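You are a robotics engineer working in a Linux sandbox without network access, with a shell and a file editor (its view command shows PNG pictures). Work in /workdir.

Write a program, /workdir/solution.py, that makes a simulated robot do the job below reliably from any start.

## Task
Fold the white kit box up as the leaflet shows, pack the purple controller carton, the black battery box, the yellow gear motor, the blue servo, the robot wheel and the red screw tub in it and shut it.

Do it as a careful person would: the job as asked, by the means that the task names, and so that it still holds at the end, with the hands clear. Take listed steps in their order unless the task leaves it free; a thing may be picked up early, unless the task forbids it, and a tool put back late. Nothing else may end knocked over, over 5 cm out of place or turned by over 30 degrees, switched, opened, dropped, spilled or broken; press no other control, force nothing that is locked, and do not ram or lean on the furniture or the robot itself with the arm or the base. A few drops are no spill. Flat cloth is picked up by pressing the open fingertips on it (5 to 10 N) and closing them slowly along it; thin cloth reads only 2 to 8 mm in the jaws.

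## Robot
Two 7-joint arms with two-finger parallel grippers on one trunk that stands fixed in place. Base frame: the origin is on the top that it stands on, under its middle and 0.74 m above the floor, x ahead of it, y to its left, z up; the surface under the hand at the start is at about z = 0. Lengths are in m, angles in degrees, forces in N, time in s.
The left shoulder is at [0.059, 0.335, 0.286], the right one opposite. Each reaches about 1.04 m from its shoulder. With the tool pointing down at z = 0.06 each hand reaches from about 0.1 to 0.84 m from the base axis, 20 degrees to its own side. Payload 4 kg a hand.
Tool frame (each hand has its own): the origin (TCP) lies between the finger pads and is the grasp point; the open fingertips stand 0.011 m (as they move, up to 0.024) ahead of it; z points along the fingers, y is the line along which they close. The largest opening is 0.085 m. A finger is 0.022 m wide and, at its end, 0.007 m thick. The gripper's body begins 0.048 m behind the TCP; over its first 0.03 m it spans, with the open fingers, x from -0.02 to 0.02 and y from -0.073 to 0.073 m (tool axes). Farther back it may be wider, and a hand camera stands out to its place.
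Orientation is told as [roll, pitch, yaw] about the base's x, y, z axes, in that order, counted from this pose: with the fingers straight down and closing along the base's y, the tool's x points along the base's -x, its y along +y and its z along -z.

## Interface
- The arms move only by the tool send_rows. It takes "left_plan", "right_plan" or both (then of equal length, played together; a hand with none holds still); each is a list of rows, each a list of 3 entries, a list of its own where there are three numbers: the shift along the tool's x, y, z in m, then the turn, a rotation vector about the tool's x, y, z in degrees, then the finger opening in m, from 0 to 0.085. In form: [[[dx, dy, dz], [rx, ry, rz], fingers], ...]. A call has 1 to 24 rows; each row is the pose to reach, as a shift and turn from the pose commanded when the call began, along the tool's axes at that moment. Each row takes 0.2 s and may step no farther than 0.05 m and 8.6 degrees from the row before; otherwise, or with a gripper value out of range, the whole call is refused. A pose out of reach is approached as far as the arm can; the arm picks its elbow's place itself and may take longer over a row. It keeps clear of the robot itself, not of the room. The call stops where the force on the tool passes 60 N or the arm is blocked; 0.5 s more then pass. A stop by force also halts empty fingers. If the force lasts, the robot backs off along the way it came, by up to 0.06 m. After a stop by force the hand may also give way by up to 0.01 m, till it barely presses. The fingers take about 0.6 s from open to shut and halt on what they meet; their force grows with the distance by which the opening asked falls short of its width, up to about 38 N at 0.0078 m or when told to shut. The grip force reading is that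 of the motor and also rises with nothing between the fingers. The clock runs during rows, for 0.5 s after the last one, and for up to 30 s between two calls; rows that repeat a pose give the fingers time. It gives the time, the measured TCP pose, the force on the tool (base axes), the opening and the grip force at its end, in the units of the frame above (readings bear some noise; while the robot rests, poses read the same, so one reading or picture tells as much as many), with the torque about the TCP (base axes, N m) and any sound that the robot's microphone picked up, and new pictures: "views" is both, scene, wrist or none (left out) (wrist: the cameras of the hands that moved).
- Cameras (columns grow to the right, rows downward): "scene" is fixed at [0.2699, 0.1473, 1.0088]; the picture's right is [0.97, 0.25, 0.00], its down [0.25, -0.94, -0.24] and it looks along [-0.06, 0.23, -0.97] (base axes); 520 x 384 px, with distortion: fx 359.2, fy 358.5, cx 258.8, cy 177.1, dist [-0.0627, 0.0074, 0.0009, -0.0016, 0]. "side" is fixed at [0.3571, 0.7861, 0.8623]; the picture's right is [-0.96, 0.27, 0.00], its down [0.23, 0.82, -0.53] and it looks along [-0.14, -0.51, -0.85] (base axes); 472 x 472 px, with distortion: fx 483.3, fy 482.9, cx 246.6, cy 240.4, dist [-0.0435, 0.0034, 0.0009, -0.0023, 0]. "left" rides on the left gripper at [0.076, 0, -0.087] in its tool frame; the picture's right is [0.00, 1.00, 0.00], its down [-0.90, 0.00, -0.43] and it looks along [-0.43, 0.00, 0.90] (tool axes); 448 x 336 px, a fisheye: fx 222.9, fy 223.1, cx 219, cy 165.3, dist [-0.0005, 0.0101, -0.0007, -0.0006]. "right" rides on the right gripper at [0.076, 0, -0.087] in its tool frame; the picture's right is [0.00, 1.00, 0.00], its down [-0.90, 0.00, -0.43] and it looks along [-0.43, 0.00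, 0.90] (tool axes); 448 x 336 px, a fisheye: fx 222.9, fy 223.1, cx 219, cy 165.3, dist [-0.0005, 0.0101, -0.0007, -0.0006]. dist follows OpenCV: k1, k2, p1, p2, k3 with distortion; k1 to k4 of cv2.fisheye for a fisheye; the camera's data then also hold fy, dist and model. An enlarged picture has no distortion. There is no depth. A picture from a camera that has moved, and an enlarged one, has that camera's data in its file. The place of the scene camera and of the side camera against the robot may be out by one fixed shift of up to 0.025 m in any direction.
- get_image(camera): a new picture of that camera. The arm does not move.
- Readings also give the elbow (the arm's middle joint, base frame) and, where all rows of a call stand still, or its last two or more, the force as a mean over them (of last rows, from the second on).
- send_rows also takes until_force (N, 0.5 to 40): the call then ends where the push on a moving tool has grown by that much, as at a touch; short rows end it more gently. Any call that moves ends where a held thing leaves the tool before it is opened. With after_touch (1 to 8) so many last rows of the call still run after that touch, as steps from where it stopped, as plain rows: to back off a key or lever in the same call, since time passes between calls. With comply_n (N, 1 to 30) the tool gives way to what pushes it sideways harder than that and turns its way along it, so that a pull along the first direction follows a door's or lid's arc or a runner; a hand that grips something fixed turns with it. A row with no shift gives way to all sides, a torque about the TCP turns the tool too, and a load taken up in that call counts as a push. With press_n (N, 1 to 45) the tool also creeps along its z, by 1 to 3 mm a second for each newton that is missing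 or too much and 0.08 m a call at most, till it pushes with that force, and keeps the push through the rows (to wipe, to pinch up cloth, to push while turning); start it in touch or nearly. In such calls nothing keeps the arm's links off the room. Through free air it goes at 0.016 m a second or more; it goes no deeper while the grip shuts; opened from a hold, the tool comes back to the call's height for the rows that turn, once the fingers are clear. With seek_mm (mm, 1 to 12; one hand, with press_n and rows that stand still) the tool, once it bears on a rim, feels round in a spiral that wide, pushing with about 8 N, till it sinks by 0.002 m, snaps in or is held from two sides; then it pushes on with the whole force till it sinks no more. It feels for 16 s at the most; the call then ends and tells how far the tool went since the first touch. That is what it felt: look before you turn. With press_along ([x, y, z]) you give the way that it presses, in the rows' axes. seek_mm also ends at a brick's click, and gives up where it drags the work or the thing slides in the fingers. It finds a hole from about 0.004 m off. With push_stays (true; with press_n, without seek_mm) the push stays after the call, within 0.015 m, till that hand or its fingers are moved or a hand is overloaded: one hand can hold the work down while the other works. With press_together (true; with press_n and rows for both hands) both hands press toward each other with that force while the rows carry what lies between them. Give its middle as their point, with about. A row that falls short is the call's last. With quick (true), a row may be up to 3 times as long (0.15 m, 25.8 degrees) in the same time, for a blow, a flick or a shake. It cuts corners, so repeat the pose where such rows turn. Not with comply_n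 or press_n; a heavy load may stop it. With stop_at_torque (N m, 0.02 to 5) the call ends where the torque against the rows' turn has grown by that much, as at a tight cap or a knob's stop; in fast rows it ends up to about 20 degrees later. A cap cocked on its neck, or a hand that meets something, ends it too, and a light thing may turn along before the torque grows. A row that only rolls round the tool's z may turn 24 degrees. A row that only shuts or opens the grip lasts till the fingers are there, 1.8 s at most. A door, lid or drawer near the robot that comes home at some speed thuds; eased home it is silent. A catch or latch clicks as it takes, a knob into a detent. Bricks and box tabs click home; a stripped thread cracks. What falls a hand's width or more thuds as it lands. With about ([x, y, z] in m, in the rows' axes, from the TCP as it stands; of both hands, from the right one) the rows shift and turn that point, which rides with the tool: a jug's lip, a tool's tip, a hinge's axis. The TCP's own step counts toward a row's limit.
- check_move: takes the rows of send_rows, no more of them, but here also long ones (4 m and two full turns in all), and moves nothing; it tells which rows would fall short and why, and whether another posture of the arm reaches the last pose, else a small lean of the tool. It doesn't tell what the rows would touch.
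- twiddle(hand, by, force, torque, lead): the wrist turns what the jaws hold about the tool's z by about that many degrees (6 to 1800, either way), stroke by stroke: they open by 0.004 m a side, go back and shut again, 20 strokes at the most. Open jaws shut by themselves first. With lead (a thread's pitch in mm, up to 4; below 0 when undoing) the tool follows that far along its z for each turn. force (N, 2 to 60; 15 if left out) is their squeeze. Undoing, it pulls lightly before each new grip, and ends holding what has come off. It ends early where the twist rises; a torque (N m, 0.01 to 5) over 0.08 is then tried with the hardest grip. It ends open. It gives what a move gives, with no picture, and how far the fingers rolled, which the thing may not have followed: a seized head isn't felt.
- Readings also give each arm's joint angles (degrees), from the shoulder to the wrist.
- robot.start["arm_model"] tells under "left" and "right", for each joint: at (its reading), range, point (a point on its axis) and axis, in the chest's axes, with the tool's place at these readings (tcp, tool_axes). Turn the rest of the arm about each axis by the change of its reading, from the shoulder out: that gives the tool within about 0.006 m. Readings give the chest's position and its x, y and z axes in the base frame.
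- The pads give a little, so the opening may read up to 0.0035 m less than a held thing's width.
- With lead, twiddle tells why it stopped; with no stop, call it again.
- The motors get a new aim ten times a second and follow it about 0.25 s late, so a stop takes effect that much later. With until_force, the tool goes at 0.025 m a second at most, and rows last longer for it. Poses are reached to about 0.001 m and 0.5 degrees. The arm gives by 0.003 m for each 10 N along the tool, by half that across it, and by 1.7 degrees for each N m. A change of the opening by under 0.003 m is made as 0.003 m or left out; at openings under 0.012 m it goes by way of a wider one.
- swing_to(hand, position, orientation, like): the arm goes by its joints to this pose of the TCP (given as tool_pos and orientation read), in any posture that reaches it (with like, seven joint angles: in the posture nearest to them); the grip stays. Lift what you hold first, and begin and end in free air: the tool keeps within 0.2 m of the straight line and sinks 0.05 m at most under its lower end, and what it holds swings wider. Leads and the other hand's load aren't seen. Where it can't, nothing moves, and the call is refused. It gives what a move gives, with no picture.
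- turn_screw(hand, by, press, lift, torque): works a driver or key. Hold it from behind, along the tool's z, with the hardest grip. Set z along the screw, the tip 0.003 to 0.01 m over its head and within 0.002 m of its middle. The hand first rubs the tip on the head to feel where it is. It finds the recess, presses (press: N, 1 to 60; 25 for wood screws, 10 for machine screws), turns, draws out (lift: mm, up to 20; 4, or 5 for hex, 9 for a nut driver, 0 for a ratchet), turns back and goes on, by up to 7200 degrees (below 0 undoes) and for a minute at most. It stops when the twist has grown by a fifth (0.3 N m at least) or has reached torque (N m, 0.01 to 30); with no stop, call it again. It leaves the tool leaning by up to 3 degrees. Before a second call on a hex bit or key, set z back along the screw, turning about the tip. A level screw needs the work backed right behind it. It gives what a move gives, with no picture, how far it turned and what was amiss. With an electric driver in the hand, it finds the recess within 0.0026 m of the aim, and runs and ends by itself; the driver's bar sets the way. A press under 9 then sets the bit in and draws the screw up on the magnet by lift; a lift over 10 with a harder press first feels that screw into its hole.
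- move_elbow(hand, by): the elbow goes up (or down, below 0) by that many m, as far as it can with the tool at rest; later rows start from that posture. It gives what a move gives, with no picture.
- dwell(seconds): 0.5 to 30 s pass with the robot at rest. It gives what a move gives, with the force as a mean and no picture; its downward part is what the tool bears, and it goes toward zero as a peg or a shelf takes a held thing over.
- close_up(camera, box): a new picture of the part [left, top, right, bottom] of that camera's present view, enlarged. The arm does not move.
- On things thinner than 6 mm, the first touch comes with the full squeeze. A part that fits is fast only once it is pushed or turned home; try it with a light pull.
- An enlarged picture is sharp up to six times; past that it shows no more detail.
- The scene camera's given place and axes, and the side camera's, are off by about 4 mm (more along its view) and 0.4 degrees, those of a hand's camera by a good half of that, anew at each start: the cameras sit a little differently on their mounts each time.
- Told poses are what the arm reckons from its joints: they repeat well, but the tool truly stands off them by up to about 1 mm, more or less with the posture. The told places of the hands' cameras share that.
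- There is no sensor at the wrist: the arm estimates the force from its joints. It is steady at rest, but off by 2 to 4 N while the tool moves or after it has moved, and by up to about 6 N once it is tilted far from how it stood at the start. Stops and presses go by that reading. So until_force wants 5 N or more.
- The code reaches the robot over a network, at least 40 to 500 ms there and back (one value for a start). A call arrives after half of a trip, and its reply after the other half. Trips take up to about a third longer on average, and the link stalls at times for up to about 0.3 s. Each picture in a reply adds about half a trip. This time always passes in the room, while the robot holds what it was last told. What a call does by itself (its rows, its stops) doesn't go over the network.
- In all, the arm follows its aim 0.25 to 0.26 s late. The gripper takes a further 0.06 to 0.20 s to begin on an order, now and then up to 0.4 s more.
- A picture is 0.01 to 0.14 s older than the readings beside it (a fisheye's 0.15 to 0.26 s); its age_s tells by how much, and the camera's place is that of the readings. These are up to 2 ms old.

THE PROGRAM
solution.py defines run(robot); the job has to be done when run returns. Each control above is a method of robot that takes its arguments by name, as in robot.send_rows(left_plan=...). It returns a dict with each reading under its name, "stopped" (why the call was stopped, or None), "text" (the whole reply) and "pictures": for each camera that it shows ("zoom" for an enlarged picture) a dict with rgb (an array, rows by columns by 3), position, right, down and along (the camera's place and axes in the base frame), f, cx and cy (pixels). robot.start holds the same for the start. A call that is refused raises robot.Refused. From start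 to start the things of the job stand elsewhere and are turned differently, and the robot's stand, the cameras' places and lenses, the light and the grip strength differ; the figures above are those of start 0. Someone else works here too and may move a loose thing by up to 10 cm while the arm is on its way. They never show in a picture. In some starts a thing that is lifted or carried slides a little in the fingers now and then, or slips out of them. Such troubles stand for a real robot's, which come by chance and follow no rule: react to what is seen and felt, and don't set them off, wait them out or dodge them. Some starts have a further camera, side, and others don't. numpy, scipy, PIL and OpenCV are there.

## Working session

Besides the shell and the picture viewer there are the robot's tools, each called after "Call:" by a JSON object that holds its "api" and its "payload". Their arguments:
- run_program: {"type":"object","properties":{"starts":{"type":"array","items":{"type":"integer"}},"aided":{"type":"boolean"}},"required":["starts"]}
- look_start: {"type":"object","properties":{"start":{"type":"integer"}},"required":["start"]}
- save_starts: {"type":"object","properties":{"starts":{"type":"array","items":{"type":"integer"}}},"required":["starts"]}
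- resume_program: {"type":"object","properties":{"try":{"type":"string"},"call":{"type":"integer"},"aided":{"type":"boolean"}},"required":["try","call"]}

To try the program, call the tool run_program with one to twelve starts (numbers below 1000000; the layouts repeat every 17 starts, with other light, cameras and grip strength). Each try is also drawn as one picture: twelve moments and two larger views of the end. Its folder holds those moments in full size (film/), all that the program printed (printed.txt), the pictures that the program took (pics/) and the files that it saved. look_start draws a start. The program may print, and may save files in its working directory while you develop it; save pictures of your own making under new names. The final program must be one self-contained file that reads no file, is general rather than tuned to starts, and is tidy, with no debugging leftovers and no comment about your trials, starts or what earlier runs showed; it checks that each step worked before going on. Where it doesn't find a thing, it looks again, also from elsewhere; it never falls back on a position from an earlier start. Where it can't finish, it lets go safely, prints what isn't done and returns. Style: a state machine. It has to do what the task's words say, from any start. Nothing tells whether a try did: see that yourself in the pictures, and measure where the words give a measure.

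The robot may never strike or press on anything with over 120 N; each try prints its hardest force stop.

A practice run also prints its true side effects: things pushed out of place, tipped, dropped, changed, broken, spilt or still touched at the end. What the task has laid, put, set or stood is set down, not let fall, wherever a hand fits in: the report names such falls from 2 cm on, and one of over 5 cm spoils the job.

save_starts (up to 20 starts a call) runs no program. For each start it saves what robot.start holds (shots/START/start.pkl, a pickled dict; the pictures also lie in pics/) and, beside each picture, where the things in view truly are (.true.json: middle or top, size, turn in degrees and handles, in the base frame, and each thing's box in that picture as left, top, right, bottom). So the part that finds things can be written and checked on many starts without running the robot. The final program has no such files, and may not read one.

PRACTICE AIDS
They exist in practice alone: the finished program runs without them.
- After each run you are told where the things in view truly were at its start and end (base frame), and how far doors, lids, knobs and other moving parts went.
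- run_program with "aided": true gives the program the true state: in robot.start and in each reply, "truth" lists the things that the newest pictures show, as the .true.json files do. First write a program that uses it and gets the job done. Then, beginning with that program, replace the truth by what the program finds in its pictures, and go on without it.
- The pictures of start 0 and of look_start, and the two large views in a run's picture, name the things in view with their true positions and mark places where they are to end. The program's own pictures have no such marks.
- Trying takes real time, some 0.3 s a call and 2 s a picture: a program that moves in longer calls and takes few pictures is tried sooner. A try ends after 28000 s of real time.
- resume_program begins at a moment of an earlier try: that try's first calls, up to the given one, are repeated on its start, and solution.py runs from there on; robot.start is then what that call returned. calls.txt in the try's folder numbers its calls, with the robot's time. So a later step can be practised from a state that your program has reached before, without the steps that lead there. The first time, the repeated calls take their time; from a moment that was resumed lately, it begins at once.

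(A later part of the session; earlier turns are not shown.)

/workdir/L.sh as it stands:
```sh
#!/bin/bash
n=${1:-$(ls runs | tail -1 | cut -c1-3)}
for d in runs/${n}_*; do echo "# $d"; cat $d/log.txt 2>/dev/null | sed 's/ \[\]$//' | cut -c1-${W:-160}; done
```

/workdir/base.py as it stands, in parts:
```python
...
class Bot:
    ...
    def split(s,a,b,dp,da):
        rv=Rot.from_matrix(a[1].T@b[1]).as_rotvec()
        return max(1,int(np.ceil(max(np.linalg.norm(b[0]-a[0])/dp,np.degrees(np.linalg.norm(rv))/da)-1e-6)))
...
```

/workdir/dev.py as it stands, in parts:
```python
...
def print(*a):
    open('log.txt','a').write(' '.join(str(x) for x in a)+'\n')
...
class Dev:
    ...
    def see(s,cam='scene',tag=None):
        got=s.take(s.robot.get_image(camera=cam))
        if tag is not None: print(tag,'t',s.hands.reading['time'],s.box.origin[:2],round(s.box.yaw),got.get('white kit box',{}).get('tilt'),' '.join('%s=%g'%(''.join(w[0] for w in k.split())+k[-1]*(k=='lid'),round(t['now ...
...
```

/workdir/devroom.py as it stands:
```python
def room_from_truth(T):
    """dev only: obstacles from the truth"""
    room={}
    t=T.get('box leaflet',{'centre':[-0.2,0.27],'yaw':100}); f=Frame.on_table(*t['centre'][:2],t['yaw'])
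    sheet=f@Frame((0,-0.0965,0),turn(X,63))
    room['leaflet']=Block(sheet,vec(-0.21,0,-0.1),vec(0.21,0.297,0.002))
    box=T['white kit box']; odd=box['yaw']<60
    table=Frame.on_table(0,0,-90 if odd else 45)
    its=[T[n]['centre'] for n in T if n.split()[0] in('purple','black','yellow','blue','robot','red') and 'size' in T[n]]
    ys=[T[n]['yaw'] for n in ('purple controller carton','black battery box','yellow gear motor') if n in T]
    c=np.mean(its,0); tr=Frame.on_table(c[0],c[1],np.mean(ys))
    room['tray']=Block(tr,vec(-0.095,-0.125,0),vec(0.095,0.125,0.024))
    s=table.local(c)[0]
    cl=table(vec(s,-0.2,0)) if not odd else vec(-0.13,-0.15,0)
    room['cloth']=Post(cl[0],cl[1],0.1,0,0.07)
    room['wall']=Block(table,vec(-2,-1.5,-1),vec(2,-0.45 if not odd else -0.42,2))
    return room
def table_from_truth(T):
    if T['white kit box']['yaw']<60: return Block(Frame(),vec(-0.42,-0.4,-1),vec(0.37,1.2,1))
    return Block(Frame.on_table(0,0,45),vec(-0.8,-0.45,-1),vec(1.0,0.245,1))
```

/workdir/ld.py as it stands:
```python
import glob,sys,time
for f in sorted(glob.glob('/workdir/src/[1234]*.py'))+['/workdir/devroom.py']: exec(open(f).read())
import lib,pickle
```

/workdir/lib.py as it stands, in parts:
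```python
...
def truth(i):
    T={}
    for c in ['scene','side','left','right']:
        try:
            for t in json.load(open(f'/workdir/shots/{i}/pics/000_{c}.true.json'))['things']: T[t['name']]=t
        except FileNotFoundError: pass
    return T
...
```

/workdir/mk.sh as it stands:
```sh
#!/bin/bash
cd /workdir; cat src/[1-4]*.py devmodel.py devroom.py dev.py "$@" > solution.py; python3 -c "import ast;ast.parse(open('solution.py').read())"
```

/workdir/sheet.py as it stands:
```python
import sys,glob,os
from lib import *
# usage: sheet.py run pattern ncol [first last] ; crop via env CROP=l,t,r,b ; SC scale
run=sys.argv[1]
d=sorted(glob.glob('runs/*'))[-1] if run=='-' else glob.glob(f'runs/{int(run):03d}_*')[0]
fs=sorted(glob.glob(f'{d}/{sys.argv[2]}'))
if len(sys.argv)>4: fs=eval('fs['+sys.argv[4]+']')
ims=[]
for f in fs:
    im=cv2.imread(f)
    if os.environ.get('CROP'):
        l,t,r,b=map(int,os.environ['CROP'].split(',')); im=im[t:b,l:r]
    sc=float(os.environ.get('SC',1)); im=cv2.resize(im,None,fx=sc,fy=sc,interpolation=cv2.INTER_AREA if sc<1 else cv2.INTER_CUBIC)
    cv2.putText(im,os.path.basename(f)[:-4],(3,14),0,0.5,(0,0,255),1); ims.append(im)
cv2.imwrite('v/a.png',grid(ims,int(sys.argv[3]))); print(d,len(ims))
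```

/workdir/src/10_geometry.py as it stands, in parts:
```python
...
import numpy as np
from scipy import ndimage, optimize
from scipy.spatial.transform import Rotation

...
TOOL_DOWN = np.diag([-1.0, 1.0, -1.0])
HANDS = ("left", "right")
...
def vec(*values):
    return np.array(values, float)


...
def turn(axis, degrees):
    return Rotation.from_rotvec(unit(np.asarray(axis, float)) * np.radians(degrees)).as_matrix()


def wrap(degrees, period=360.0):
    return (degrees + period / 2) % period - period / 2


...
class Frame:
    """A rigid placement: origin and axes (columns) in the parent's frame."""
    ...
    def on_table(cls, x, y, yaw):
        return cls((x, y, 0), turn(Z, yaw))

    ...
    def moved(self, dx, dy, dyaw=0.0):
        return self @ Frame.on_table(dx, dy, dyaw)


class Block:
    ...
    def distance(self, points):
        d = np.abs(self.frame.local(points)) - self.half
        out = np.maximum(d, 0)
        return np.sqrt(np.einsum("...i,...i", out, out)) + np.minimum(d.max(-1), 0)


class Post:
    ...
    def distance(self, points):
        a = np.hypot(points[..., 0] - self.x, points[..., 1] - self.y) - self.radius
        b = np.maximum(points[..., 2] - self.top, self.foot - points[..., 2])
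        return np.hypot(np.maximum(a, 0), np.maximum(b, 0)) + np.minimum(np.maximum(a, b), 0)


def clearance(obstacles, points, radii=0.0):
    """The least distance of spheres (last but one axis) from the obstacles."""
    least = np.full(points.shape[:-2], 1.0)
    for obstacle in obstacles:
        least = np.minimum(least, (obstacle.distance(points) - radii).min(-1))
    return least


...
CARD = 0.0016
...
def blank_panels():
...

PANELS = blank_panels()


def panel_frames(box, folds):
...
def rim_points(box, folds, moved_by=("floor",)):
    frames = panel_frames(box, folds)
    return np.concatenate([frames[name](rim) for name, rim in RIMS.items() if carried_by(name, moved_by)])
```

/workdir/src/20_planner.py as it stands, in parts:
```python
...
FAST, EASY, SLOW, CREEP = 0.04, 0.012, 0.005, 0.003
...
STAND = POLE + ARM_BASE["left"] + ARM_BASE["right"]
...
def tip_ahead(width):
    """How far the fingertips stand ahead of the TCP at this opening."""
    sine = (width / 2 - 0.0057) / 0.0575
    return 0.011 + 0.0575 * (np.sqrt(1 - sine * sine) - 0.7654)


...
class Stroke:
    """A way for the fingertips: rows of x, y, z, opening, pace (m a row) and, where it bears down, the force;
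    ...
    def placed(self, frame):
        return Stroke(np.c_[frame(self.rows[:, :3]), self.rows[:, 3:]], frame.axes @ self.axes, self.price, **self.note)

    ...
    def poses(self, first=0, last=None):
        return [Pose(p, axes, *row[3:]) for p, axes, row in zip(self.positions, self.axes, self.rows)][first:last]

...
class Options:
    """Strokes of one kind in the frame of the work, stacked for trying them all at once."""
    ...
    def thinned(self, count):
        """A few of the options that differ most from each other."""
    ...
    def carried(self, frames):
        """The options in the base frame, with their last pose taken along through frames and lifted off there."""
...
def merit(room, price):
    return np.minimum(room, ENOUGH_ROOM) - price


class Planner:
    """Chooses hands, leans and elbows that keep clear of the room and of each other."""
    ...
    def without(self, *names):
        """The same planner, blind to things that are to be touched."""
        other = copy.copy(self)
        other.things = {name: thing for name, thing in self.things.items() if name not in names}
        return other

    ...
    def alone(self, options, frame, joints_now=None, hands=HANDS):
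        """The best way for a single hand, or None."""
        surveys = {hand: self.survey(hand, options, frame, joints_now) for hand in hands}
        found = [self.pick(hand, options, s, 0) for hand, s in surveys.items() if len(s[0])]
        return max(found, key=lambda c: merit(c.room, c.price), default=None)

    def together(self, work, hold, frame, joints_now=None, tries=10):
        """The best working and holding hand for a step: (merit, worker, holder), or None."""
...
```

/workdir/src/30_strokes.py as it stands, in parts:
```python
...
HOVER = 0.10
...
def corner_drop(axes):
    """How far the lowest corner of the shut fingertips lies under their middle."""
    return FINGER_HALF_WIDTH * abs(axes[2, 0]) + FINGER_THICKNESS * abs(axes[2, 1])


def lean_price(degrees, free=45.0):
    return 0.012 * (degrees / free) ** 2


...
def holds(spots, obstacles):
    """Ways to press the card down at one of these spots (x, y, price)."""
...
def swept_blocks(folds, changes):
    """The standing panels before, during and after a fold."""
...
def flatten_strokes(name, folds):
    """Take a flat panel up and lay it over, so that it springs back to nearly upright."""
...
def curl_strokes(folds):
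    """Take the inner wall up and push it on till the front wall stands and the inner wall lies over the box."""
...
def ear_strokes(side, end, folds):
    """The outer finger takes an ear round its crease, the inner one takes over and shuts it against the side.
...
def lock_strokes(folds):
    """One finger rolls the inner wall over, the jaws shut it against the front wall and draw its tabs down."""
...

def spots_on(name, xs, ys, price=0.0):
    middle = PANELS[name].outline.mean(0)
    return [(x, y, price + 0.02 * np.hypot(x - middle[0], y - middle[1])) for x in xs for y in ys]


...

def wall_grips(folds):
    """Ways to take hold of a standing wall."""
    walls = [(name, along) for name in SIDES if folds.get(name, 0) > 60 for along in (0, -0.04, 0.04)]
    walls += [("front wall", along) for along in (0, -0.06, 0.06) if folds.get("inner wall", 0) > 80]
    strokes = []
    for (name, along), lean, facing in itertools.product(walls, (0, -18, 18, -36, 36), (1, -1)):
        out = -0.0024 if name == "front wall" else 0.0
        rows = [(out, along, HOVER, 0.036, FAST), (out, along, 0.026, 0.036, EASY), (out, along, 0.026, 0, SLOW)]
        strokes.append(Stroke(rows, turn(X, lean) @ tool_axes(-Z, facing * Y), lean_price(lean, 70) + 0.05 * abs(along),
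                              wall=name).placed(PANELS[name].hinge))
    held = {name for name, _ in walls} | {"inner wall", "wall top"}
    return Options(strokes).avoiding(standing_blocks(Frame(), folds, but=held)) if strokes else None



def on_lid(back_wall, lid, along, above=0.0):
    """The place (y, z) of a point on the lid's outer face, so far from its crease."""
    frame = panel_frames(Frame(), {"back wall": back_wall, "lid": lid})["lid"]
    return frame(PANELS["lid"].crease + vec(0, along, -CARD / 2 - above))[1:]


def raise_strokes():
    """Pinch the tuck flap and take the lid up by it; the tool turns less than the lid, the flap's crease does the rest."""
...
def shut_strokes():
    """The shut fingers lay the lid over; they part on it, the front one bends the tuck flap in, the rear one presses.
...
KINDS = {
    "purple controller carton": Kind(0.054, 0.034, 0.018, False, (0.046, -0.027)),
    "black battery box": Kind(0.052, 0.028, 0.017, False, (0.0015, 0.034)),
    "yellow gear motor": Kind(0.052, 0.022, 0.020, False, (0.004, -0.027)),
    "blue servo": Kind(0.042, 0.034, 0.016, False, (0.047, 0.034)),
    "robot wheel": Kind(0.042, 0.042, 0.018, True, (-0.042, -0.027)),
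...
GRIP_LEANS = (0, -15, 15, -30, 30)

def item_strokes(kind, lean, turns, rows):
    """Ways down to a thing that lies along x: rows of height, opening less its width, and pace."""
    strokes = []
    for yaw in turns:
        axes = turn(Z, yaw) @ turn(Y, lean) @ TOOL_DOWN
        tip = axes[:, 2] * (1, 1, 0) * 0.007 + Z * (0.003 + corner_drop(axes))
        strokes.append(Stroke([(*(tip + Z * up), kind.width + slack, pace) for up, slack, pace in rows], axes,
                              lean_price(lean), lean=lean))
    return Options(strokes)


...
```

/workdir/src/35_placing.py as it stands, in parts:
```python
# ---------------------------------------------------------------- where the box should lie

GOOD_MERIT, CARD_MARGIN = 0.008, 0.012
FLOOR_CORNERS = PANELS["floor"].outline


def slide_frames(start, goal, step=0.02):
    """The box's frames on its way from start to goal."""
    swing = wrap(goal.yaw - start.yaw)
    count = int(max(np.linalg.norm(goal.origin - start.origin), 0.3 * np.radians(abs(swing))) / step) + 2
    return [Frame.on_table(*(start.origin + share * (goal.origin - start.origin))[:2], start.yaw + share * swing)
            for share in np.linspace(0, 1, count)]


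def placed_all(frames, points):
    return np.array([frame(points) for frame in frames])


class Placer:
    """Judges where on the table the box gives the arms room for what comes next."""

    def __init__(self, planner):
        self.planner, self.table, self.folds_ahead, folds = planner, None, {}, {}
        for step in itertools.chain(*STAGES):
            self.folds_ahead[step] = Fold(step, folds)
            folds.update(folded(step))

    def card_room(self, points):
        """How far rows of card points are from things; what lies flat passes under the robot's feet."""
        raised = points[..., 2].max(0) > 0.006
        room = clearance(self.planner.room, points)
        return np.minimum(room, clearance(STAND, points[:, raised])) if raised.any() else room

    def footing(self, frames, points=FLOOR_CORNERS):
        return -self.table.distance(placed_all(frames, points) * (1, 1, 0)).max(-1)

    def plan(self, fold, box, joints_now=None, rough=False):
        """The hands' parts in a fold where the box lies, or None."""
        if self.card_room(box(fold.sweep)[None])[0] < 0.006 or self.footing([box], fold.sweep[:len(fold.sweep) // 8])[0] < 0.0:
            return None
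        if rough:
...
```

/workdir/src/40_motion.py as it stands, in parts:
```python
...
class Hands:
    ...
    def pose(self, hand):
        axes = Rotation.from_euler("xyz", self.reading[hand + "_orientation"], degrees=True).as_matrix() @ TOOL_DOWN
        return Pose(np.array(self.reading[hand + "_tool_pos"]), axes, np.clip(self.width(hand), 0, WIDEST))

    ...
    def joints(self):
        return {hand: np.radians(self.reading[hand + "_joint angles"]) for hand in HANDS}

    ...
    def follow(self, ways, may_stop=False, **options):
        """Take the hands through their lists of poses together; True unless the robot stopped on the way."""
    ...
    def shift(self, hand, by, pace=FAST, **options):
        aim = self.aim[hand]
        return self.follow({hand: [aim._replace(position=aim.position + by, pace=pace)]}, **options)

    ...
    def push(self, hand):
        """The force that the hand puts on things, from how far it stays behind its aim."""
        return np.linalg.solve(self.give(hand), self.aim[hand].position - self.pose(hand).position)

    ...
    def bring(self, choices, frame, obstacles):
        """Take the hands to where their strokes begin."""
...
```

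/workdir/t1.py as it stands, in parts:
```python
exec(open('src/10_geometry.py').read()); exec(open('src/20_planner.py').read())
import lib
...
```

View /workdir/v/a.png

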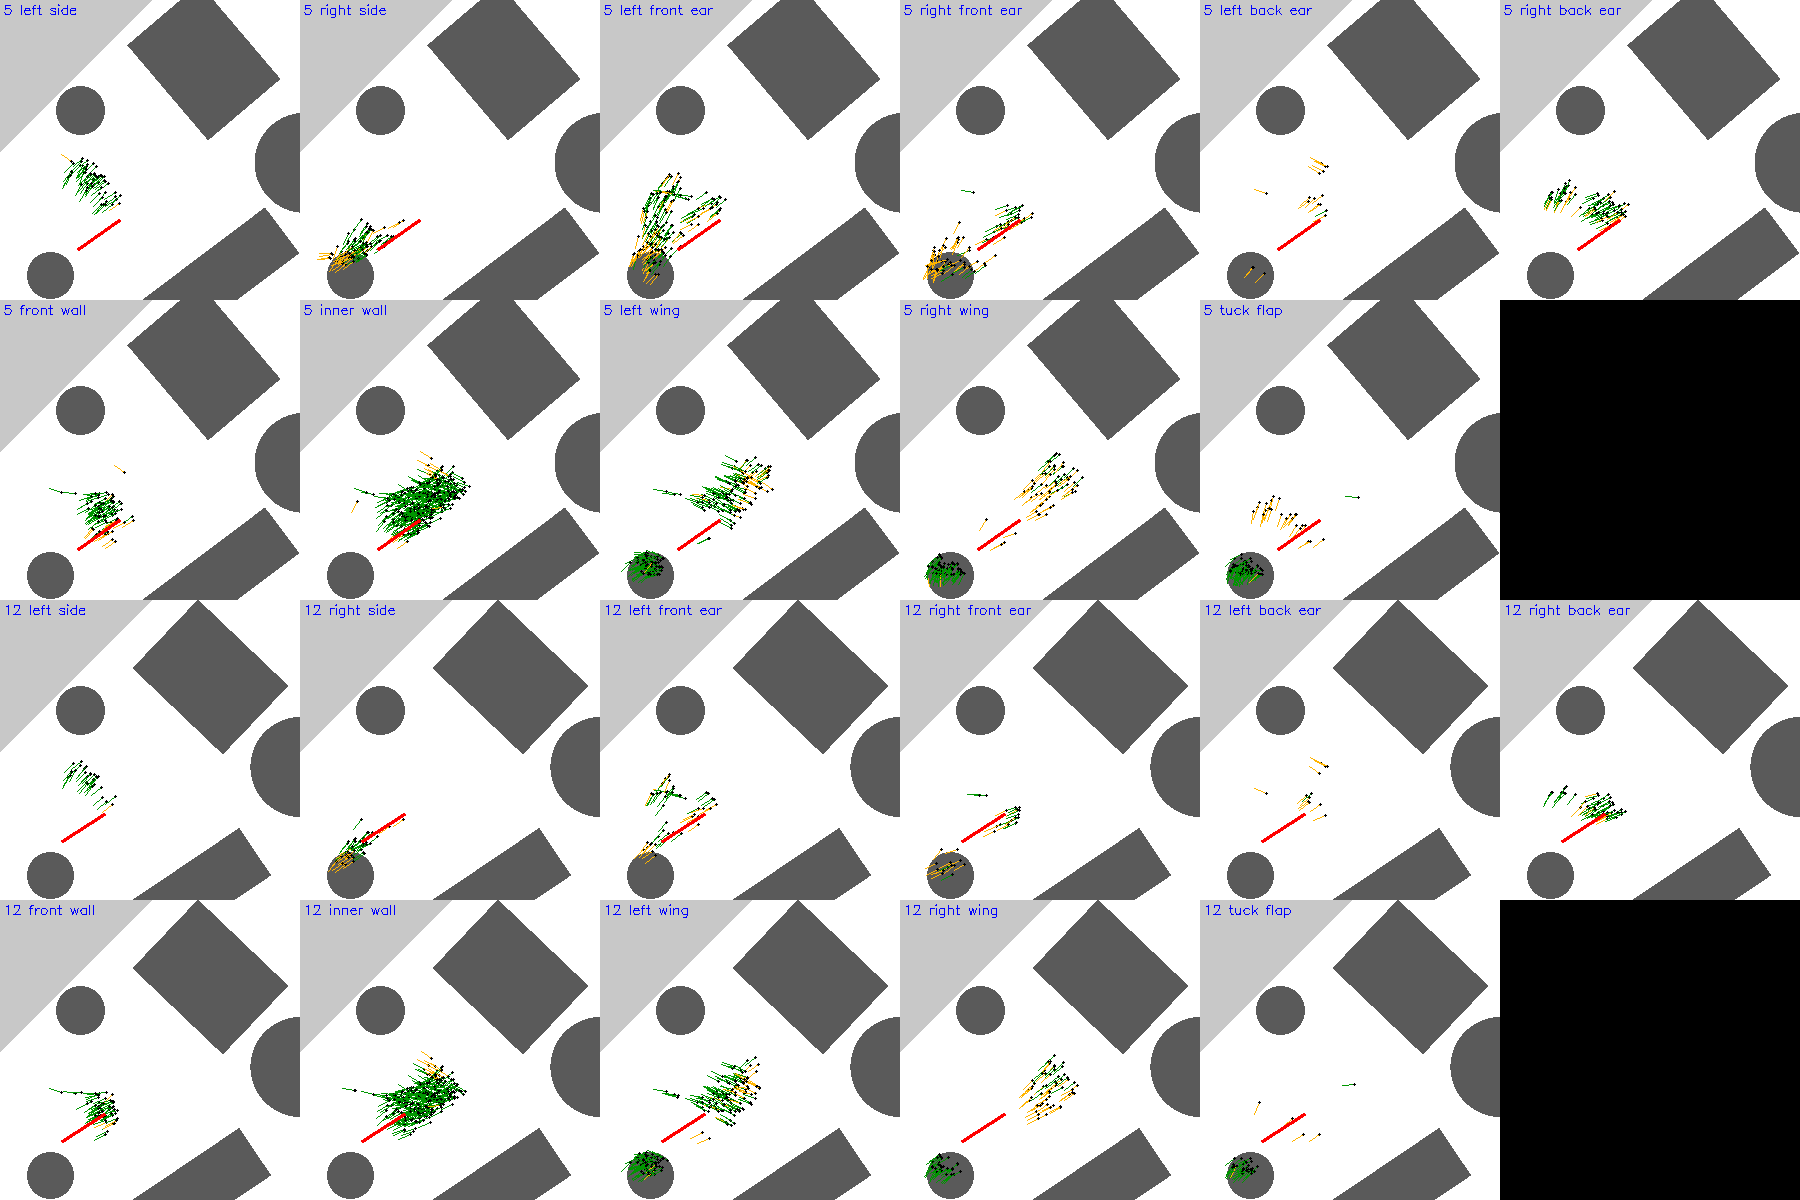

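```bash
cd /workdir; cp -r src src_bak1; python3 - <<'E'
s=open('src/10_geometry.py').read()
s=s.replace("from scipy import ndimage, optimize\n","from scipy import ndimage, optimize, sparse\n")
open('src/10_geometry.py','w').write(s)

s=open('src/30_strokes.py').read()
a=s.index('def spots_on'); b=s.index('def wall_grips')
steps=s[a:b]; s=s[:a]+s[b:]
s=s.replace("None\n\n\n\ndef on_lid","None\n\n\ndef on_lid")
a=s.index('def item_strokes')
s=s[:a]+'''def item_strokes(kind, leans, turns, rows):
    """Ways down to a thing that lies along x: rows of height, opening less its width, and pace."""
    strokes = []
    for lean, yaw in itertools.product(leans, turns):
        axes = turn(Z, yaw) @ turn(Y, lean) @ TOOL_DOWN
        tip = axes[:, 2] * (1, 1, 0) * 0.007 + Z * (0.003 + corner_drop(axes))
        strokes.append(Stroke([(*(tip + Z * up), kind.width + slack, pace) for up, slack, pace in rows], axes,
                              lean_price(lean), lean=lean))
    return strokes


def pick_strokes(kind, leans):
    rows = [(HOVER, 0.026, FAST), (0.03, 0.026, FAST), (0, 0.026, EASY), *[(0, -0.006, SLOW)] * 3, (HOVER, -0.006, 0.02)]
    return Options(item_strokes(kind, leans, range(0, 360, 30 if kind.round else 180), rows))


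def place_strokes(kind, leans):
    rows = [(HOVER, -0.006, FAST), (0.012, -0.006, 0.02), (0, -0.006, CREEP), *[(0, 0.008, SLOW)] * 2, (HOVER, 0.008, 0.02)]
    slot = Frame((*kind.slot, CARD), turn(Z, 90))
    return Options([stroke.placed(slot) for stroke in item_strokes(kind, leans, (0, 180), rows)])
'''
open('src/30_strokes.py','w').write(s)

open('src/33_steps.py','w').write('''

# ---------------------------------------------------------------- the steps of the job

def spots_on(name, xs, ys, price=0.0):
    middle = PANELS[name].outline.mean(0)
    return [(x, y, price + 0.02 * np.hypot(x - middle[0], y - middle[1])) for x in xs for y in ys]


FLOOR_SPOTS = spots_on("floor", (-0.075, -0.03, 0.03, 0.075), (-0.05, 0, 0.05))
BACK_SPOTS = spots_on("back wall", (-0.06, 0, 0.06), (0.105,), 0.004)
LID_SPOTS = spots_on("lid", (-0.075, -0.03, 0.03, 0.075), (0.15, 0.2, 0.25))

SIDES = ("left side", "right side")
EARS = ("left front ear", "right front ear", "left back ear", "right back ear")
LID_FLAPS = ("left wing", "right wing", "tuck flap")
STAGES = (SIDES, EARS, ("front wall",), ("inner wall",), LID_FLAPS, tuple(KINDS), ("back wall",), ("lid",))


def folded(step):
    """The creases as a step leaves them."""
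    if step in SIDES:
        return {step: 86, step[:-4] + "front ear": -38, step[:-4] + "back ear": -38}
    return {"front wall": {"front wall": 45, "wall top": 28, "inner wall": 10},
            "inner wall": {"front wall": 90, "wall top": 85, "inner wall": 95},
            "tuck flap": {"tuck flap": 65}, "back wall": {"back wall": 22},
            "lid": {"back wall": 88, "lid": 92, "tuck flap": 88}}.get(step, {} if step in KINDS else {step: 88})


class Step:
    """What a step asks for: the options of the working and the holding hand, and the room that the card sweeps."""

    def __init__(self, name, folds):
        self.name, words, spots, slide = name, name.split(), FLOOR_SPOTS, 0.0
        if name in KINDS:
            self.work, spots, changes = place_strokes(KINDS[name], GRIP_LEANS), None, [{"floor": 0}]
        elif name in EARS:
            self.work, spots = ear_strokes(*words[:2], folds), FLOOR_SPOTS + BACK_SPOTS
            changes = [{name: angle} for angle in (-45, 0, 45, 90, 135, 175)]
        elif name == "front wall":
            self.work = curl_strokes(folds)
            changes = [{"front wall": angle, "wall top": 50, "inner wall": 20} for angle in (0, 45, 90)]
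        elif name == "inner wall":
            self.work = lock_strokes(folds)
            changes = [{"front wall": 90, "wall top": angle, "inner wall": angle} for angle in (20, 45, 65, 90)]
        elif name in ("back wall", "lid"):
            self.work, spots, slide = raise_strokes() if name == "back wall" else shut_strokes(), None, 0.016
            changes = [{"floor": 0, "back wall": angle, "lid": 5} for angle in (12, 30, 50, 70, 90)]
        else:
            self.work, spots = flatten_strokes(name, folds), FLOOR_SPOTS if name in SIDES else LID_SPOTS
            changes = [{name: angle} for angle in (20, 55, 90, 135, 172)]
            if name in SIDES:
                changes += [folded(name), {name: 165, words[0] + " front ear": -80, words[0] + " back ear": -80}]
        self.hold = spots and holds(spots, swept_blocks(folds, changes))
        self.sweep = np.concatenate([rim_points(Frame(), {**folds, **change}, moved_by=change) for change in changes])
        self.sweep = np.r_[self.sweep, self.sweep - slide * Y] if slide else self.sweep
        self.backing = PANELS["floor" if spots is None else PANELS[name].parent if name in EARS else name].outline
        self.backing = FLOOR_CORNERS if name in EARS + ("inner wall",) else self.backing
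        self.rough = self.work.thinned(16), self.hold and self.hold.thinned(110)
''')

open('src/35_placing.py','w').write('''

# ---------------------------------------------------------------- where the box should lie

GOOD_MERIT, CARD_MARGIN = 0.008, 0.012
PIXEL, CELL, CELLS, YAW_STEP = 0.0025, 5, 32, 5.0
SWING_ARM = 0.2


def slide_frames(start, goal, step=0.02):
    """The box's frames on a straight way from start to goal."""
    swing = wrap(goal.yaw - start.yaw)
    count = int(max(np.linalg.norm(goal.origin - start.origin), 0.3 * np.radians(abs(swing))) / step) + 2
    return [Frame.on_table(*(start.origin + share * (goal.origin - start.origin))[:2], start.yaw + share * swing)
            for share in np.linspace(0, 1, count)]


def frames_along(corners, step):
    return corners[:1] + [frame for a, b in zip(corners, corners[1:]) for frame in slide_frames(a, b, step)[1:]]


class Lattice:
    """Places and turns round the box's own, and the shortest free slide to each of them."""

    def __init__(self, box, room, table, rim, may_turn):
        self.box, self.yaws = box, np.arange(-180, 181, YAW_STEP) if may_turn else np.zeros(1)
        self.half = CELL * CELLS + int(0.36 / PIXEL)
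        ticks = np.arange(-self.half, self.half + 1) * PIXEL
        ground = box(np.stack(np.meshgrid(ticks, ticks, [0.006], indexing="ij"), -1))
        self.low, self.footing = clearance(room, ground), -table.distance(ground[:, :, 0])
        self.high = np.minimum(self.low, clearance(STAND, ground))
        self.room = self.room_for(rim, FLOOR_CORNERS)
        self.home = (len(self.yaws) // 2, CELLS, CELLS)
        self.least = min(CARD_MARGIN - 0.004, self.room[self.home] - 0.001)
        regions = ndimage.label(self.room >= self.least, np.ones((3, 3, 3)))[0]
        self.nodes = np.argwhere(regions == regions[self.home])
        self.marks = (self.nodes - self.home) * (SWING_ARM * np.radians(YAW_STEP), CELL * PIXEL, CELL * PIXEL)
        pairs = spatial.cKDTree(self.nodes).query_pairs(1.8, output_type="ndarray").T
        tight = 1 + 150 * np.maximum(0.02 - self.at_nodes(self.room), 0)
        lengths = np.linalg.norm(self.marks[pairs[0]] - self.marks[pairs[1]], axis=1) * tight[pairs].mean(0)
        graph = sparse.coo_matrix((lengths, pairs), (len(self.nodes),) * 2)
        start = np.abs(self.marks).sum(1).argmin()
        self.way, self.before = sparse.csgraph.dijkstra(graph, False, start, True)

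    def at_nodes(self, volume):
        return volume[tuple(self.nodes.T)]

    def least_under(self, field, points):
        least, span = np.ones((len(self.yaws), 2 * CELLS + 1, 2 * CELLS + 1), np.float32), 2 * CELL * CELLS + 1
        points = points[np.unique((points[:, :2] / 0.008).round(), axis=0, return_index=True)[1]]
        for layer, yaw in zip(least, self.yaws):
            for i, j, _ in (points @ turn(Z, yaw).T / PIXEL).round().astype(int) + self.half - CELL * CELLS:
                np.minimum(layer, field[i:i + span:CELL, j:j + span:CELL], out=layer)
        return least

    def room_for(self, points, backed):
        """The room round card points, flat ones passing under the robot's feet, and the table left round others."""
        raised = points[:, 2] > 0.006
        return np.minimum.reduce([self.least_under(self.low, points[~raised]), self.least_under(self.high, points[raised]),
                                  self.least_under(self.footing, backed)])

    def frame(self, node):
        return self.box.moved(*self.marks[node, 1:], self.yaws[self.nodes[node, 0]])

    def path(self, node):
        """The corners of the slide to a node."""
        chain = [node]
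        while self.before[chain[-1]] >= 0:
            chain.append(self.before[chain[-1]])
        chain, corners = chain[::-1], [0]
        room = self.at_nodes(self.room)[chain]
        while corners[-1] < len(chain) - 1:
            a = corners[-1]
            for b in range(len(chain) - 1, a, -1):
                line = np.linspace(self.nodes[chain[a]], self.nodes[chain[b]], 2 * (b - a) + 1)
                passed = ndimage.map_coordinates(self.room, line.T, order=1, mode="nearest").min()
                if b == a + 1 or (passed > min(room[a:b + 1].min(), 0.02) - 0.002 and abs(line[-1, 0] - line[0, 0]) < 20):
                    corners.append(b)
                    break
        return [self.frame(chain[i]) for i in corners]


class Placer:
    """Judges where on the table the box gives the arms room for what comes next."""

    def __init__(self, planner):
        self.planner, self.table, self.ahead, folds = planner, None, {}, {}
        self.pickers = dict.fromkeys(KINDS, HANDS)
        for name in itertools.chain(*STAGES):
            self.ahead[name] = Step(name, folds)
            folds.update(folded(name))

    def plan(self, step, box, joints_now=None, rough=False):
        """The hands' parts in a step where the box lies: (merit, worker, holder), or None."""
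        sweep = box(step.sweep)
        room = min(clearance(self.planner.room, sweep), clearance(STAND, sweep[sweep[:, 2] > 0.006]))
        if room < 0.005 or self.table.distance(box(step.backing)).max() > 0:
            return None
        work, hold = step.rough if rough else (step.work, step.hold)
        if hold:
            plan = self.planner.together(work, hold, box, joints_now, 3 if rough else 10)
        else:
            choice = self.planner.alone(work, box, joints_now, self.pickers.get(step.name, HANDS))
            plan = choice and (merit(choice.room, choice.price), choice, None)
        return plan and (min(plan[0], room + 0.002), *plan[1:])

    def prospect(self, box, stages, rough):
        """About how many of the coming steps can be made where the box lies, the roomy ones counting more."""
        total = 0.0
        for stage in stages:
            plans = [self.plan(self.ahead[name], box, rough=rough) for name in stage]
            merits = np.array([plan[0] for plan in plans if plan and plan[0] > 0])
            total += np.minimum(0.2 + 70 * merits, 0.8 + 12 * merits).sum() * (0.3 if stage[0] in KINDS else 1)
            rough = True
            if len(merits) < len(stage):
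                break
        return total

    def move(self, box, folds, stages, joints_now=None):
        """The best slide for the coming steps, as far as one grip can take it: (frames, choice), or None."""
        grips = wall_grips(folds)
        lattice = Lattice(box, self.planner.room, self.table, rim_points(Frame(), folds), grips is not None)
        grips = grips or holds(FLOOR_SPOTS, [])
        fits = [lattice.at_nodes(lattice.room_for(self.ahead[name].sweep, self.ahead[name].backing)) for name in stages[0]]
        fits = np.clip(np.minimum(fits, lattice.at_nodes(lattice.room)) - 0.004, 0, 0.012).sum(0) / 0.012
        rated = {}

        def rate(nodes, count, rough):
            nodes = np.array([node for node in nodes if fits[node] > 0 and (node not in rated or not rough)], int)
            chance = fits[nodes] * np.exp(-lattice.way[nodes] / 0.15)
            for node in nodes[np.argsort(self.planner.random.exponential(size=len(nodes)) / chance)[:count]]:
                rated[node] = self.prospect(lattice.frame(node), stages, rough)
            return sorted(rated, key=lambda node: 2 * lattice.way[node] - rated[node] - 9 * (rated[node] > 0))

        for rough in (True, True, False):
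            best = rate(range(len(fits)), 70, rough)
            for node in best[:3]:
                best = rate(np.flatnonzero(np.linalg.norm(lattice.marks - lattice.marks[node], axis=1) < 0.03), 8, rough)
            if best and rated[best[0]] > 0.8:
                break
        for node in best[:6]:
            frames = frames_along(lattice.path(node), 0.02)
            for share in (1, 0.7, 0.45) if rated[node] > 0 and len(frames) > 1 else ():
                part = frames[:max(2, round(share * len(frames)))]
                choice = self.planner.alone(grips.carried(part[:-1:2] + part[-1:]), Frame(), joints_now)
                if choice:
                    return part, choice
        return None
''')
s=open('src/10_geometry.py').read()
s=s.replace("optimize, sparse\n","optimize, sparse, spatial\n").replace("PANELS = blank_panels()\n","PANELS = blank_panels()\nFLOOR_CORNERS = PANELS[\"floor\"].outline\n")
s=s.replace("(obstacle.distance(points) - radii).min(-1))","(obstacle.distance(points) - radii).min(-1, initial=1.0))")
open('src/10_geometry.py','w').write(s)
E
cat > t4.py <<'E'
import os; os.environ['OMP_NUM_THREADS']='1'
exec(open('/workdir/ld.py').read())
pc=None
for i in map(int,sys.argv[1:]):
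    st=lib.start(i); T=lib.truth(i); pl=Planner(st); pl.things=room_from_truth(T); b=T['white kit box']; box=Frame.on_table(*b['centre'][:2],b['yaw'])
    pc=pc or Placer(pl); pc.planner=pl; pc.table=table_from_truth(T)
    for n,k in KINDS.items():
        t=T[n]; pc.pickers[n]=[h for h in HANDS if pl.without('tray').alone(pick_strokes(k,GRIP_LEANS),Frame((*t['centre'][:2],0.004),turn(Z,t['yaw'])),None,(h,))]
    stages=[list(s) for s in STAGES]; folds={}; out=[''.join('-lrb'[('left' in v)+2*('right' in v)] for v in pc.pickers.values())]; t0=time.time(); moves=0
    while stages:
        plans=[(pc.plan(Step(s,folds),box),s) for s in stages[0]]
        plans=[p for p in plans if p[0] and p[0][0]>GOOD_MERIT-0.003*moves]
        if plans:
            p,s=max(plans,key=lambda p:p[0][0]); out.append('%s:%s%d'%(''.join(w[0] for w in s.split()),p[1].hand[0],p[0]*1000))
            stages[0].remove(s); folds.update(folded(s)); stages=[s for s in stages if s]; moves=0; continue
        m=pc.move(box,folds,stages)
        moves+=1
        if m is None or moves>4: out.append('STUCK'); break
        g=m[0][-1]; out.append('[%s%d %d,%d,%d]'%(m[1].hand[0],len(m[0]),*(g.origin[:2]*100),g.yaw)); box=g
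    print(i,' '.join(out),round(time.time()-t0),flush=True)
E
(timeout 550 python3 t4.py 5 0 10 2 4 6 8 9 > o1.txt 2>&1 & timeout 550 python3 t4.py 12 13 16 11 1 3 7 14 15 > o2.txt 2>&1; wait); cat o1.txt o2.txt
```

```text
5 bbbblb [l9 0,1,126] [l20 -27,-21,126] rs:l26 ls:r21 lbe:r26 rbe:r25 lfe:l21 rfe:l24 fw:l20 iw:l19 lw:r26 tf:r25 rw:r23 pcc:l30 bbb:l30 ygm:r30 bs:l30 rw:l28 rst:r28 bw:r16 [r13 -39,-27,171] l:r10 47
0 lbllll [r2 22,25,134] ls:r16 [r27 21,26,39] rs:l16 lfe:r27 rfe:r21 [r15 19,26,89] lbe:r15 [r31 3,14,-21] rbe:r16 [r24 -10,8,46] [l27 -28,-19,136] fw:l19 iw:l22 lw:r26 tf:r24 rw:r23 pcc:l30 bbb:l30 ygm:l30 bs:l30 rst:l28 rw:l28 bw:r15 [r38 -42,-30,-3] l:r19 51
10 bbbbbb rs:r15 [r15 20,18,38] ls:r17 rfe:l27 lfe:r27 lbe:r15 rbe:r13 fw:l12 iw:l13 [r13 23,30,3] tf:l26 rw:l24 lw:l17 pcc:r16 bbb:r16 ygm:r16 bs:r16 rw:r16 [l7 23,40,8] rst:l19 bw:l24 l:l23 28
2 llllll rs:l25 ls:r24 lbe:r28 rfe:l28 rbe:l21 lfe:l19 fw:l20 iw:l23 lw:r19 [l7 41,39,137] tf:r27 rw:l20 pcc:l30 bbb:l30 ygm:l30 rw:l30 rst:l30 bs:l28 bw:l28 l:l12 18
4 llllll rs:l24 ls:r12 rfe:l28 lbe:r25 rbe:l18 [r12 27,31,150] lfe:l24 fw:l23 iw:l20 tf:r23 rw:r20 lw:r8 rw:l28 rst:l26 ygm:l26 pcc:l24 bbb:l24 bs:l11 bw:l27 l:l16 27
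6 llllll ls:r26 [r17 27,30,86] rs:l20 lbe:r26 rfe:l20 rbe:l19 lfe:r17 fw:l16 iw:l17 [l28 21,18,-14] tf:l25 rw:l24 [l2 23,19,-14] lw:l10 pcc:l27 ygm:l27 bs:l26 bbb:l24 rw:l24 rst:l10 bw:l18 l:l16 34
8 lbllll ls:l10 [r28 20,24,39] rs:l16 lfe:r27 rfe:l22 rbe:l8 [r11 17,23,74] lbe:r13 fw:r8 iw:r8 lw:r18 [r19 30,24,140] rw:r24 tf:r18 pcc:l19 bbb:r19 ygm:l19 bs:l19 rw:l19 rst:l19 bw:l23 l:l16 23
9 lblbll [r3 16,23,144] ls:r21 [r12 1,9,149] rs:l19 lfe:r22 [r9 -2,-4,133] [l14 -22,-9,149] rfe:l27 rbe:r25 lbe:r23 fw:l16 iw:l17 rw:l26 lw:r26 tf:r26 pcc:l30 bbb:l30 ygm:l30 bs:l30 rst:l28 rw:l27 bw:r15 [r13 -28,-31,174] l:r13 66
12 bbbbbb [r23 -19,-14,124] rs:l26 [l6 -25,-21,118] ls:r21 rbe:r26 lbe:r25 lfe:l17 rfe:l17 fw:l18 iw:l21 lw:r26 tf:r25 rw:r24 pcc:l30 bbb:l30 bs:l30 ygm:r29 rw:l28 rst:l28 bw:r17 [l8 -12,-15,113] l:r9 53
13 bbbblb [r22 -20,-14,113] rs:l26 ls:r16 rbe:l27 lbe:r27 lfe:l15 [l6 -24,-23,128] rfe:l22 fw:l17 iw:l20 lw:r26 tf:r25 rw:r23 pcc:r30 bs:l30 bbb:l28 ygm:l28 rw:l28 rst:r28 bw:r15 [l9 -12,-13,113] l:r11 42
16 lbllll ls:l9 [r23 19,21,59] rs:l8 rfe:l26 lfe:r14 lbe:r10 [r5 25,27,54] rbe:l7 fw:l12 iw:r12 [l25 16,7,-31] rw:l27 tf:l21 [l3 16,7,-36] [l3 18,7,-41] lw:l9 pcc:l27 bbb:r27 ygm:l27 bs:l27 rst:l14 rw:l9 bw:l26 l:l20 38
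11 lbllll ls:r18 [r20 22,24,53] rs:l16 lfe:r27 rfe:l25 rbe:l11 [r23 21,22,129] lbe:r23 fw:l21 iw:l17 rw:l24 lw:r14 [r7 28,30,144] tf:r19 bbb:r30 ygm:l28 rw:l28 rst:l28 pcc:l23 bs:l17 bw:l28 l:l15 30
1 llllll ls:r24 rs:l18 lbe:r28 rfe:l28 lfe:l26 [l7 41,33,127] rbe:r14 fw:l23 iw:l23 tf:r27 lw:r22 rw:l16 pcc:l30 bbb:l30 ygm:l30 rw:l30 rst:l30 bs:l28 bw:l28 l:l12 26
3 llllll rs:l18 ls:r15 lbe:r28 rfe:l28 [l4 32,40,140] lfe:l18 rbe:l13 fw:l22 iw:l23 tf:r25 lw:r21 [l6 39,45,140] rw:l21 pcc:l30 bbb:l30 ygm:l30 rw:l30 rst:l30 bs:l28 bw:l19 l:l9 21
7 llllll ls:r24 [l4 34,37,133] rs:l23 rfe:l28 lfe:l18 lbe:r17 rbe:l13 fw:l23 iw:l23 tf:r25 lw:r19 [l6 28,30,148] rw:r17 ygm:l28 rw:l28 rst:l28 pcc:l24 bbb:l24 bs:l15 bw:l28 l:l17 35
14 llllll ls:r26 [r8 25,31,99] rs:l11 rfe:l28 lbe:r24 lfe:l15 [r17 23,19,129] [l8 12,13,114] rbe:r21 fw:l17 iw:l14 tf:l12 rw:l11 [l20 28,32,139] lw:r11 ygm:l28 rw:l28 rst:l28 pcc:l27 bbb:l24 bs:l24 bw:l18 l:l12 40
15 llllll rs:l18 [l4 31,42,144] ls:l18 lfe:l28 lbe:r28 rfe:l27 rbe:l12 fw:l25 iw:l23 tf:r21 lw:r20 [l6 39,45,139] rw:l21 pcc:l30 bbb:l30 ygm:l30 rw:l30 rst:l30 bs:l28 bw:l20 l:l9 36
```

```bash
cd /workdir
sed -i 's/Fold(/Step(/g' dev.py; cat > e20.py <<'E'
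def run(robot):
    d=Dev(robot); H=d.hands; d.see('scene','start')
    c=d.planner.alone(holds(spots_on('floor',(0.0,),(-0.03,)),[]),d.box,H.joints(),('right',)); h=c.hand
    print(c.stroke.axes[0][:,2]); H.bring([c],d.box,[])
    ps=c.stroke.placed(d.box).poses(); H.follow({h:ps[1:3]}); p=ps[2]; sg=1
    for load,pace,width in ((5,0.008,0),(12,0.008,0),(24,0.008,0),(5,0.02,0),(8,0.008,0.06),(3,0.008,0)):
        dz=(tip_ahead(0)-tip_ahead(width))*p.axes[:,2]
        q=p._replace(position=p.position+dz,width=width)
        H.follow({h:[q._replace(position=q.position+0.02*Z),q._replace(position=q.position+0.02*Z),q._replace(pace=SLOW),q._replace(load=load)]}); d.see(h); b0=d.box.origin; y0=d.box.yaw; t0=H.pose(h).position; f0=H.push(h)
        v=d.box.axes@vec(0,0.06*sg,0); sg=-sg
        H.follow({h:[q._replace(position=q.position+v,load=load,pace=pace)]}); d.see(h)
        print(load,pace,width,'f0',f0.round(1),'f',H.push(h).round(1),'tool',(H.pose(h).position-t0)@d.box.axes,'box',(d.box.origin-b0)@d.box.axes,round(d.box.yaw-y0))
        p=p._replace(position=p.position+v); H.follow({h:[H.aim[h]._replace(position=H.aim[h].position+0.03*Z)]})
    H.shift(h,0.25*Z)
    for h,j in (('left',(-130,10,0,85,0,75,0)),('left',(-95,25,0,75,0,50,0))):
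        H.swing(h,np.radians(j)); robot.get_image(camera=h); print(H.pose(h).position)
    robot.get_image(camera='scene')
E
./mk.sh e20.py
```

```text
(no output)
```

Call:
{"api": "run_program", "payload": {"starts": [12], "aided": true}}

```text
start 12: the program ran to its end; ended at 80 s after 41 calls; force stops 0; side effects: none; picture: runs/039_start12/film.png
truly, at the start (base frame, m): white kit box middle [0.108, 0.122, 0.001], turned 124.0 degrees; purple controller carton middle [0.405, 0.376, 0.013], turned -133.0 degrees; white kit box inside top [0.107, 0.121, 0.002], turned 124.0 degrees; black battery box middle [0.344, 0.313, 0.013], turned -136.0 degrees; yellow gear motor middle [0.35, 0.429, 0.014], turned -132.0 degrees; blue servo middle [0.291, 0.364, 0.012], turned -135.0 degrees; robot wheel middle [0.295, 0.482, 0.013], turned -131.0 degrees; red screw tub middle [0.234, 0.418, 0.014], turned -134.0 degrees; goods tray middle [0.32, 0.397, 0.005], turned -134.0 degrees; box leaflet middle [0.257, -0.102, 0.133], turned -146.0 degrees; white kit box left front ear middle [0.264, 0.073, 0.001], turned to -0.0 degrees (shut 90.0, open 0.0); white kit box left side middle [0.18, 0.016, 0.001], turned to 0.0 degrees (shut 90.0, open 0.0); white kit box inner wall middle [0.24, 0.211, 0.001], turned to -0.0 degrees (shut 90.0, open 0.0); white kit box wall top middle [0.216, 0.195, 0.001], turned to -0.0 degrees (shut 90.0, open 0.0); white kit box front wall middle [0.192, 0.179, 0.001], turned to -0.0 degrees (shut 90.0, open 0.0); white kit box right front ear middle [0.121, 0.284, 0.001], turned to -0.0 degrees (shut 90.0, open 0.0)
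truly, at the end (base frame, m): white kit box middle [0.096, 0.114, 0.001], turned 124.0 degrees; purple controller carton middle [0.405, 0.376, 0.013], turned -133.0 degrees; white kit box inside top [0.095, 0.114, 0.002], turned 124.0 degrees; black battery box middle [0.344, 0.313, 0.013], turned -136.0 degrees; yellow gear motor middle [0.35, 0.429, 0.014], turned -132.0 degrees; blue servo middle [0.291, 0.364, 0.012], turned -135.0 degrees; robot wheel middle [0.295, 0.482, 0.013], turned -131.0 degrees; red screw tub middle [0.234, 0.418, 0.014], turned -134.0 degrees; white kit box front wall middle [0.18, 0.171, 0.001], turned to 0.0 degrees (shut 90.0, open 0.0); white kit box wall top middle [0.204, 0.187, 0.001], turned to 0.0 degrees (shut 90.0, open 0.0); white kit box inner wall middle [0.227, 0.202, 0.001], turned to 0.0 degrees (shut 90.0, open 0.0); white kit box left side middle [0.167, 0.008, 0.001], turned to 0.4 degrees (shut 90.0, open 0.0); white kit box right side middle [0.025, 0.22, 0.001], turned to 0.3 degrees (shut 90.0, open 0.0); white kit box left front ear middle [0.251, 0.065, 0.001], turned to 0.1 degrees (shut 90.0, open 0.0); white kit box right front ear middle [0.109, 0.276, 0.001], turned to 0.1 degrees (shut 90.0, open 0.0); white kit box back wall middle [0.012, 0.058, 0.001], turned to 0.0 degrees (shut 90.0, open 0.0)
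truly, parts that move: white kit box left front ear turns from 90 (shut) to 0 (open) degrees: -0 at the start, -0 to 0.2 on the way, 0.1 at the end; white kit box left side turns from 90 (shut) to 0 (open) degrees: 0 at the start, 0 to 0.4 on the way, 0.4 at the end; white kit box inner wall turns from 90 (shut) to 0 (open) degrees: -0 at the start, -0 to -0 on the way, 0 at the end; white kit box wall top turns from 90 (shut) to 0 (open) degrees: -0 at the start, -0 to -0 on the way, 0 at the end; white kit box front wall turns from 90 (shut) to 0 (open) degrees: -0 at the start, -0 to 0.1 on the way, 0 at the end; white kit box right front ear turns from 90 (shut) to 0 (open) degrees: -0 at the start, -0 to 0.1 on the way, 0.1 at the end; white kit box right side turns from 90 (shut) to 0 (open) degrees: 0 at the start, 0 to 0.4 on the way, 0.3 at the end; white kit box back wall turns from 90 (shut) to 0 (open) degrees: -0 at the start, -0 to 0.1 on the way, 0 at the end
```

```bash
cd /workdir; W=220 ./L.sh; python3 sheet.py - 'pics/*.png' 3 '-3:'
```

```text
# runs/039_start12
start t 0.0 [0.108 0.122] 124 0 
[ 0.  0. -1.]
5 0.008 0 f0 [ 0.2  0.1 -4.5] f [-3.6 -0.4 -5. ] tool [-0.0011  0.0578  0.0002] box [0.0004 0.0311 0.    ] 0
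12 0.008 0 f0 [ -0.4   1.5 -12.3] f [  2.9   3.9 -12.3] tool [ 0.     -0.0576 -0.0001] box [-0.001  -0.0391  0.    ] 0
24 0.008 0 f0 [  0.1   1.4 -23.8] f [ -6.8  -3.6 -23.8] tool [-0.0001  0.0552  0.0002] box [0.0019 0.0385 0.    ] 0
5 0.02 0 f0 [-0.9  2.4 -6. ] f [ 0.7  2.7 -5.8] tool [ 0.0004 -0.0591  0.    ] box [ 0.001  -0.0272  0.    ] 0
8 0.008 0.06 f0 [-1.1  0.5 -7.5] f [-3.2  0.5 -8.1] tool [-0.0007  0.0591  0.    ] box [0.0011 0.0427 0.    ] 0
3 0.008 0 f0 [-1.   1.4 -3.4] f [ 0.7  2.1 -3.5] tool [ 0.0003 -0.0589  0.    ] box [ 0.0004 -0.0352  0.    ] 0
[-0.2218  0.6679  0.3684]
[0.0058 0.9695 0.3445]
runs/039_start12 3
```

View /workdir/v/a.png

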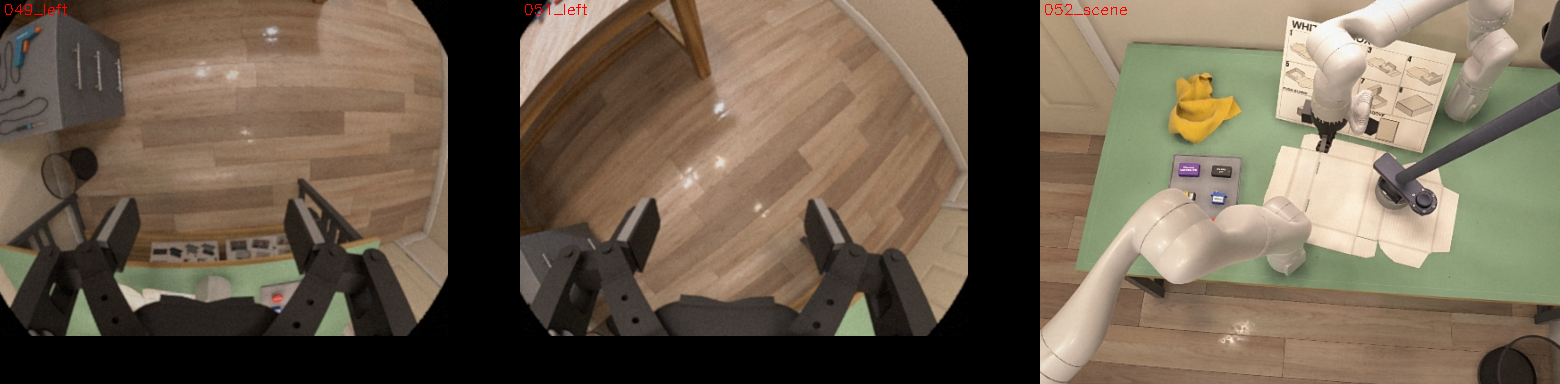

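```bash
cd /workdir; ls runs/032_start2/pics/*.png | wc -l; ls runs/032_start2/pics/*t.png | xargs -n1 basename | tr '\n' ' '; for r in runs/0[12]*; do echo -n "$r:$(ls $r/pics/*t.png 2>/dev/null | wc -l) "; done; du -sh runs; python3 sheet.py 32 'pics/*t.png' 4 '-12:'
```

```text
15
149_left.png 162_right.png 167_right.png 175_left.png 184_right.png 188_right.png 197_left.png 201_left.png 209_left.png 217_left.png 225_left.png 232_left.png 240_left.png 247_left.png runs/010_start1:32 runs/011_start12:2 runs/012_start12:3 runs/012_start13:3 runs/012_start5:3 runs/013_start1:30 runs/014_start1:37 runs/015_start1:26 runs/015_start14:16 runs/015_start3:17 runs/016_start1:25 runs/017_start1:7 runs/018_start2:25 runs/018_start4:26 runs/019_start4:8 runs/020_start4:17 runs/021_start4:14 runs/022_start4:0 runs/023_start2:11 runs/024_start2:8 runs/025_start4:10 runs/026_start4:4 runs/027_start4:6 runs/028_start2:40 runs/028_start4:14 runs/029_start2:10 357M	runs
runs/032_start2 12
```

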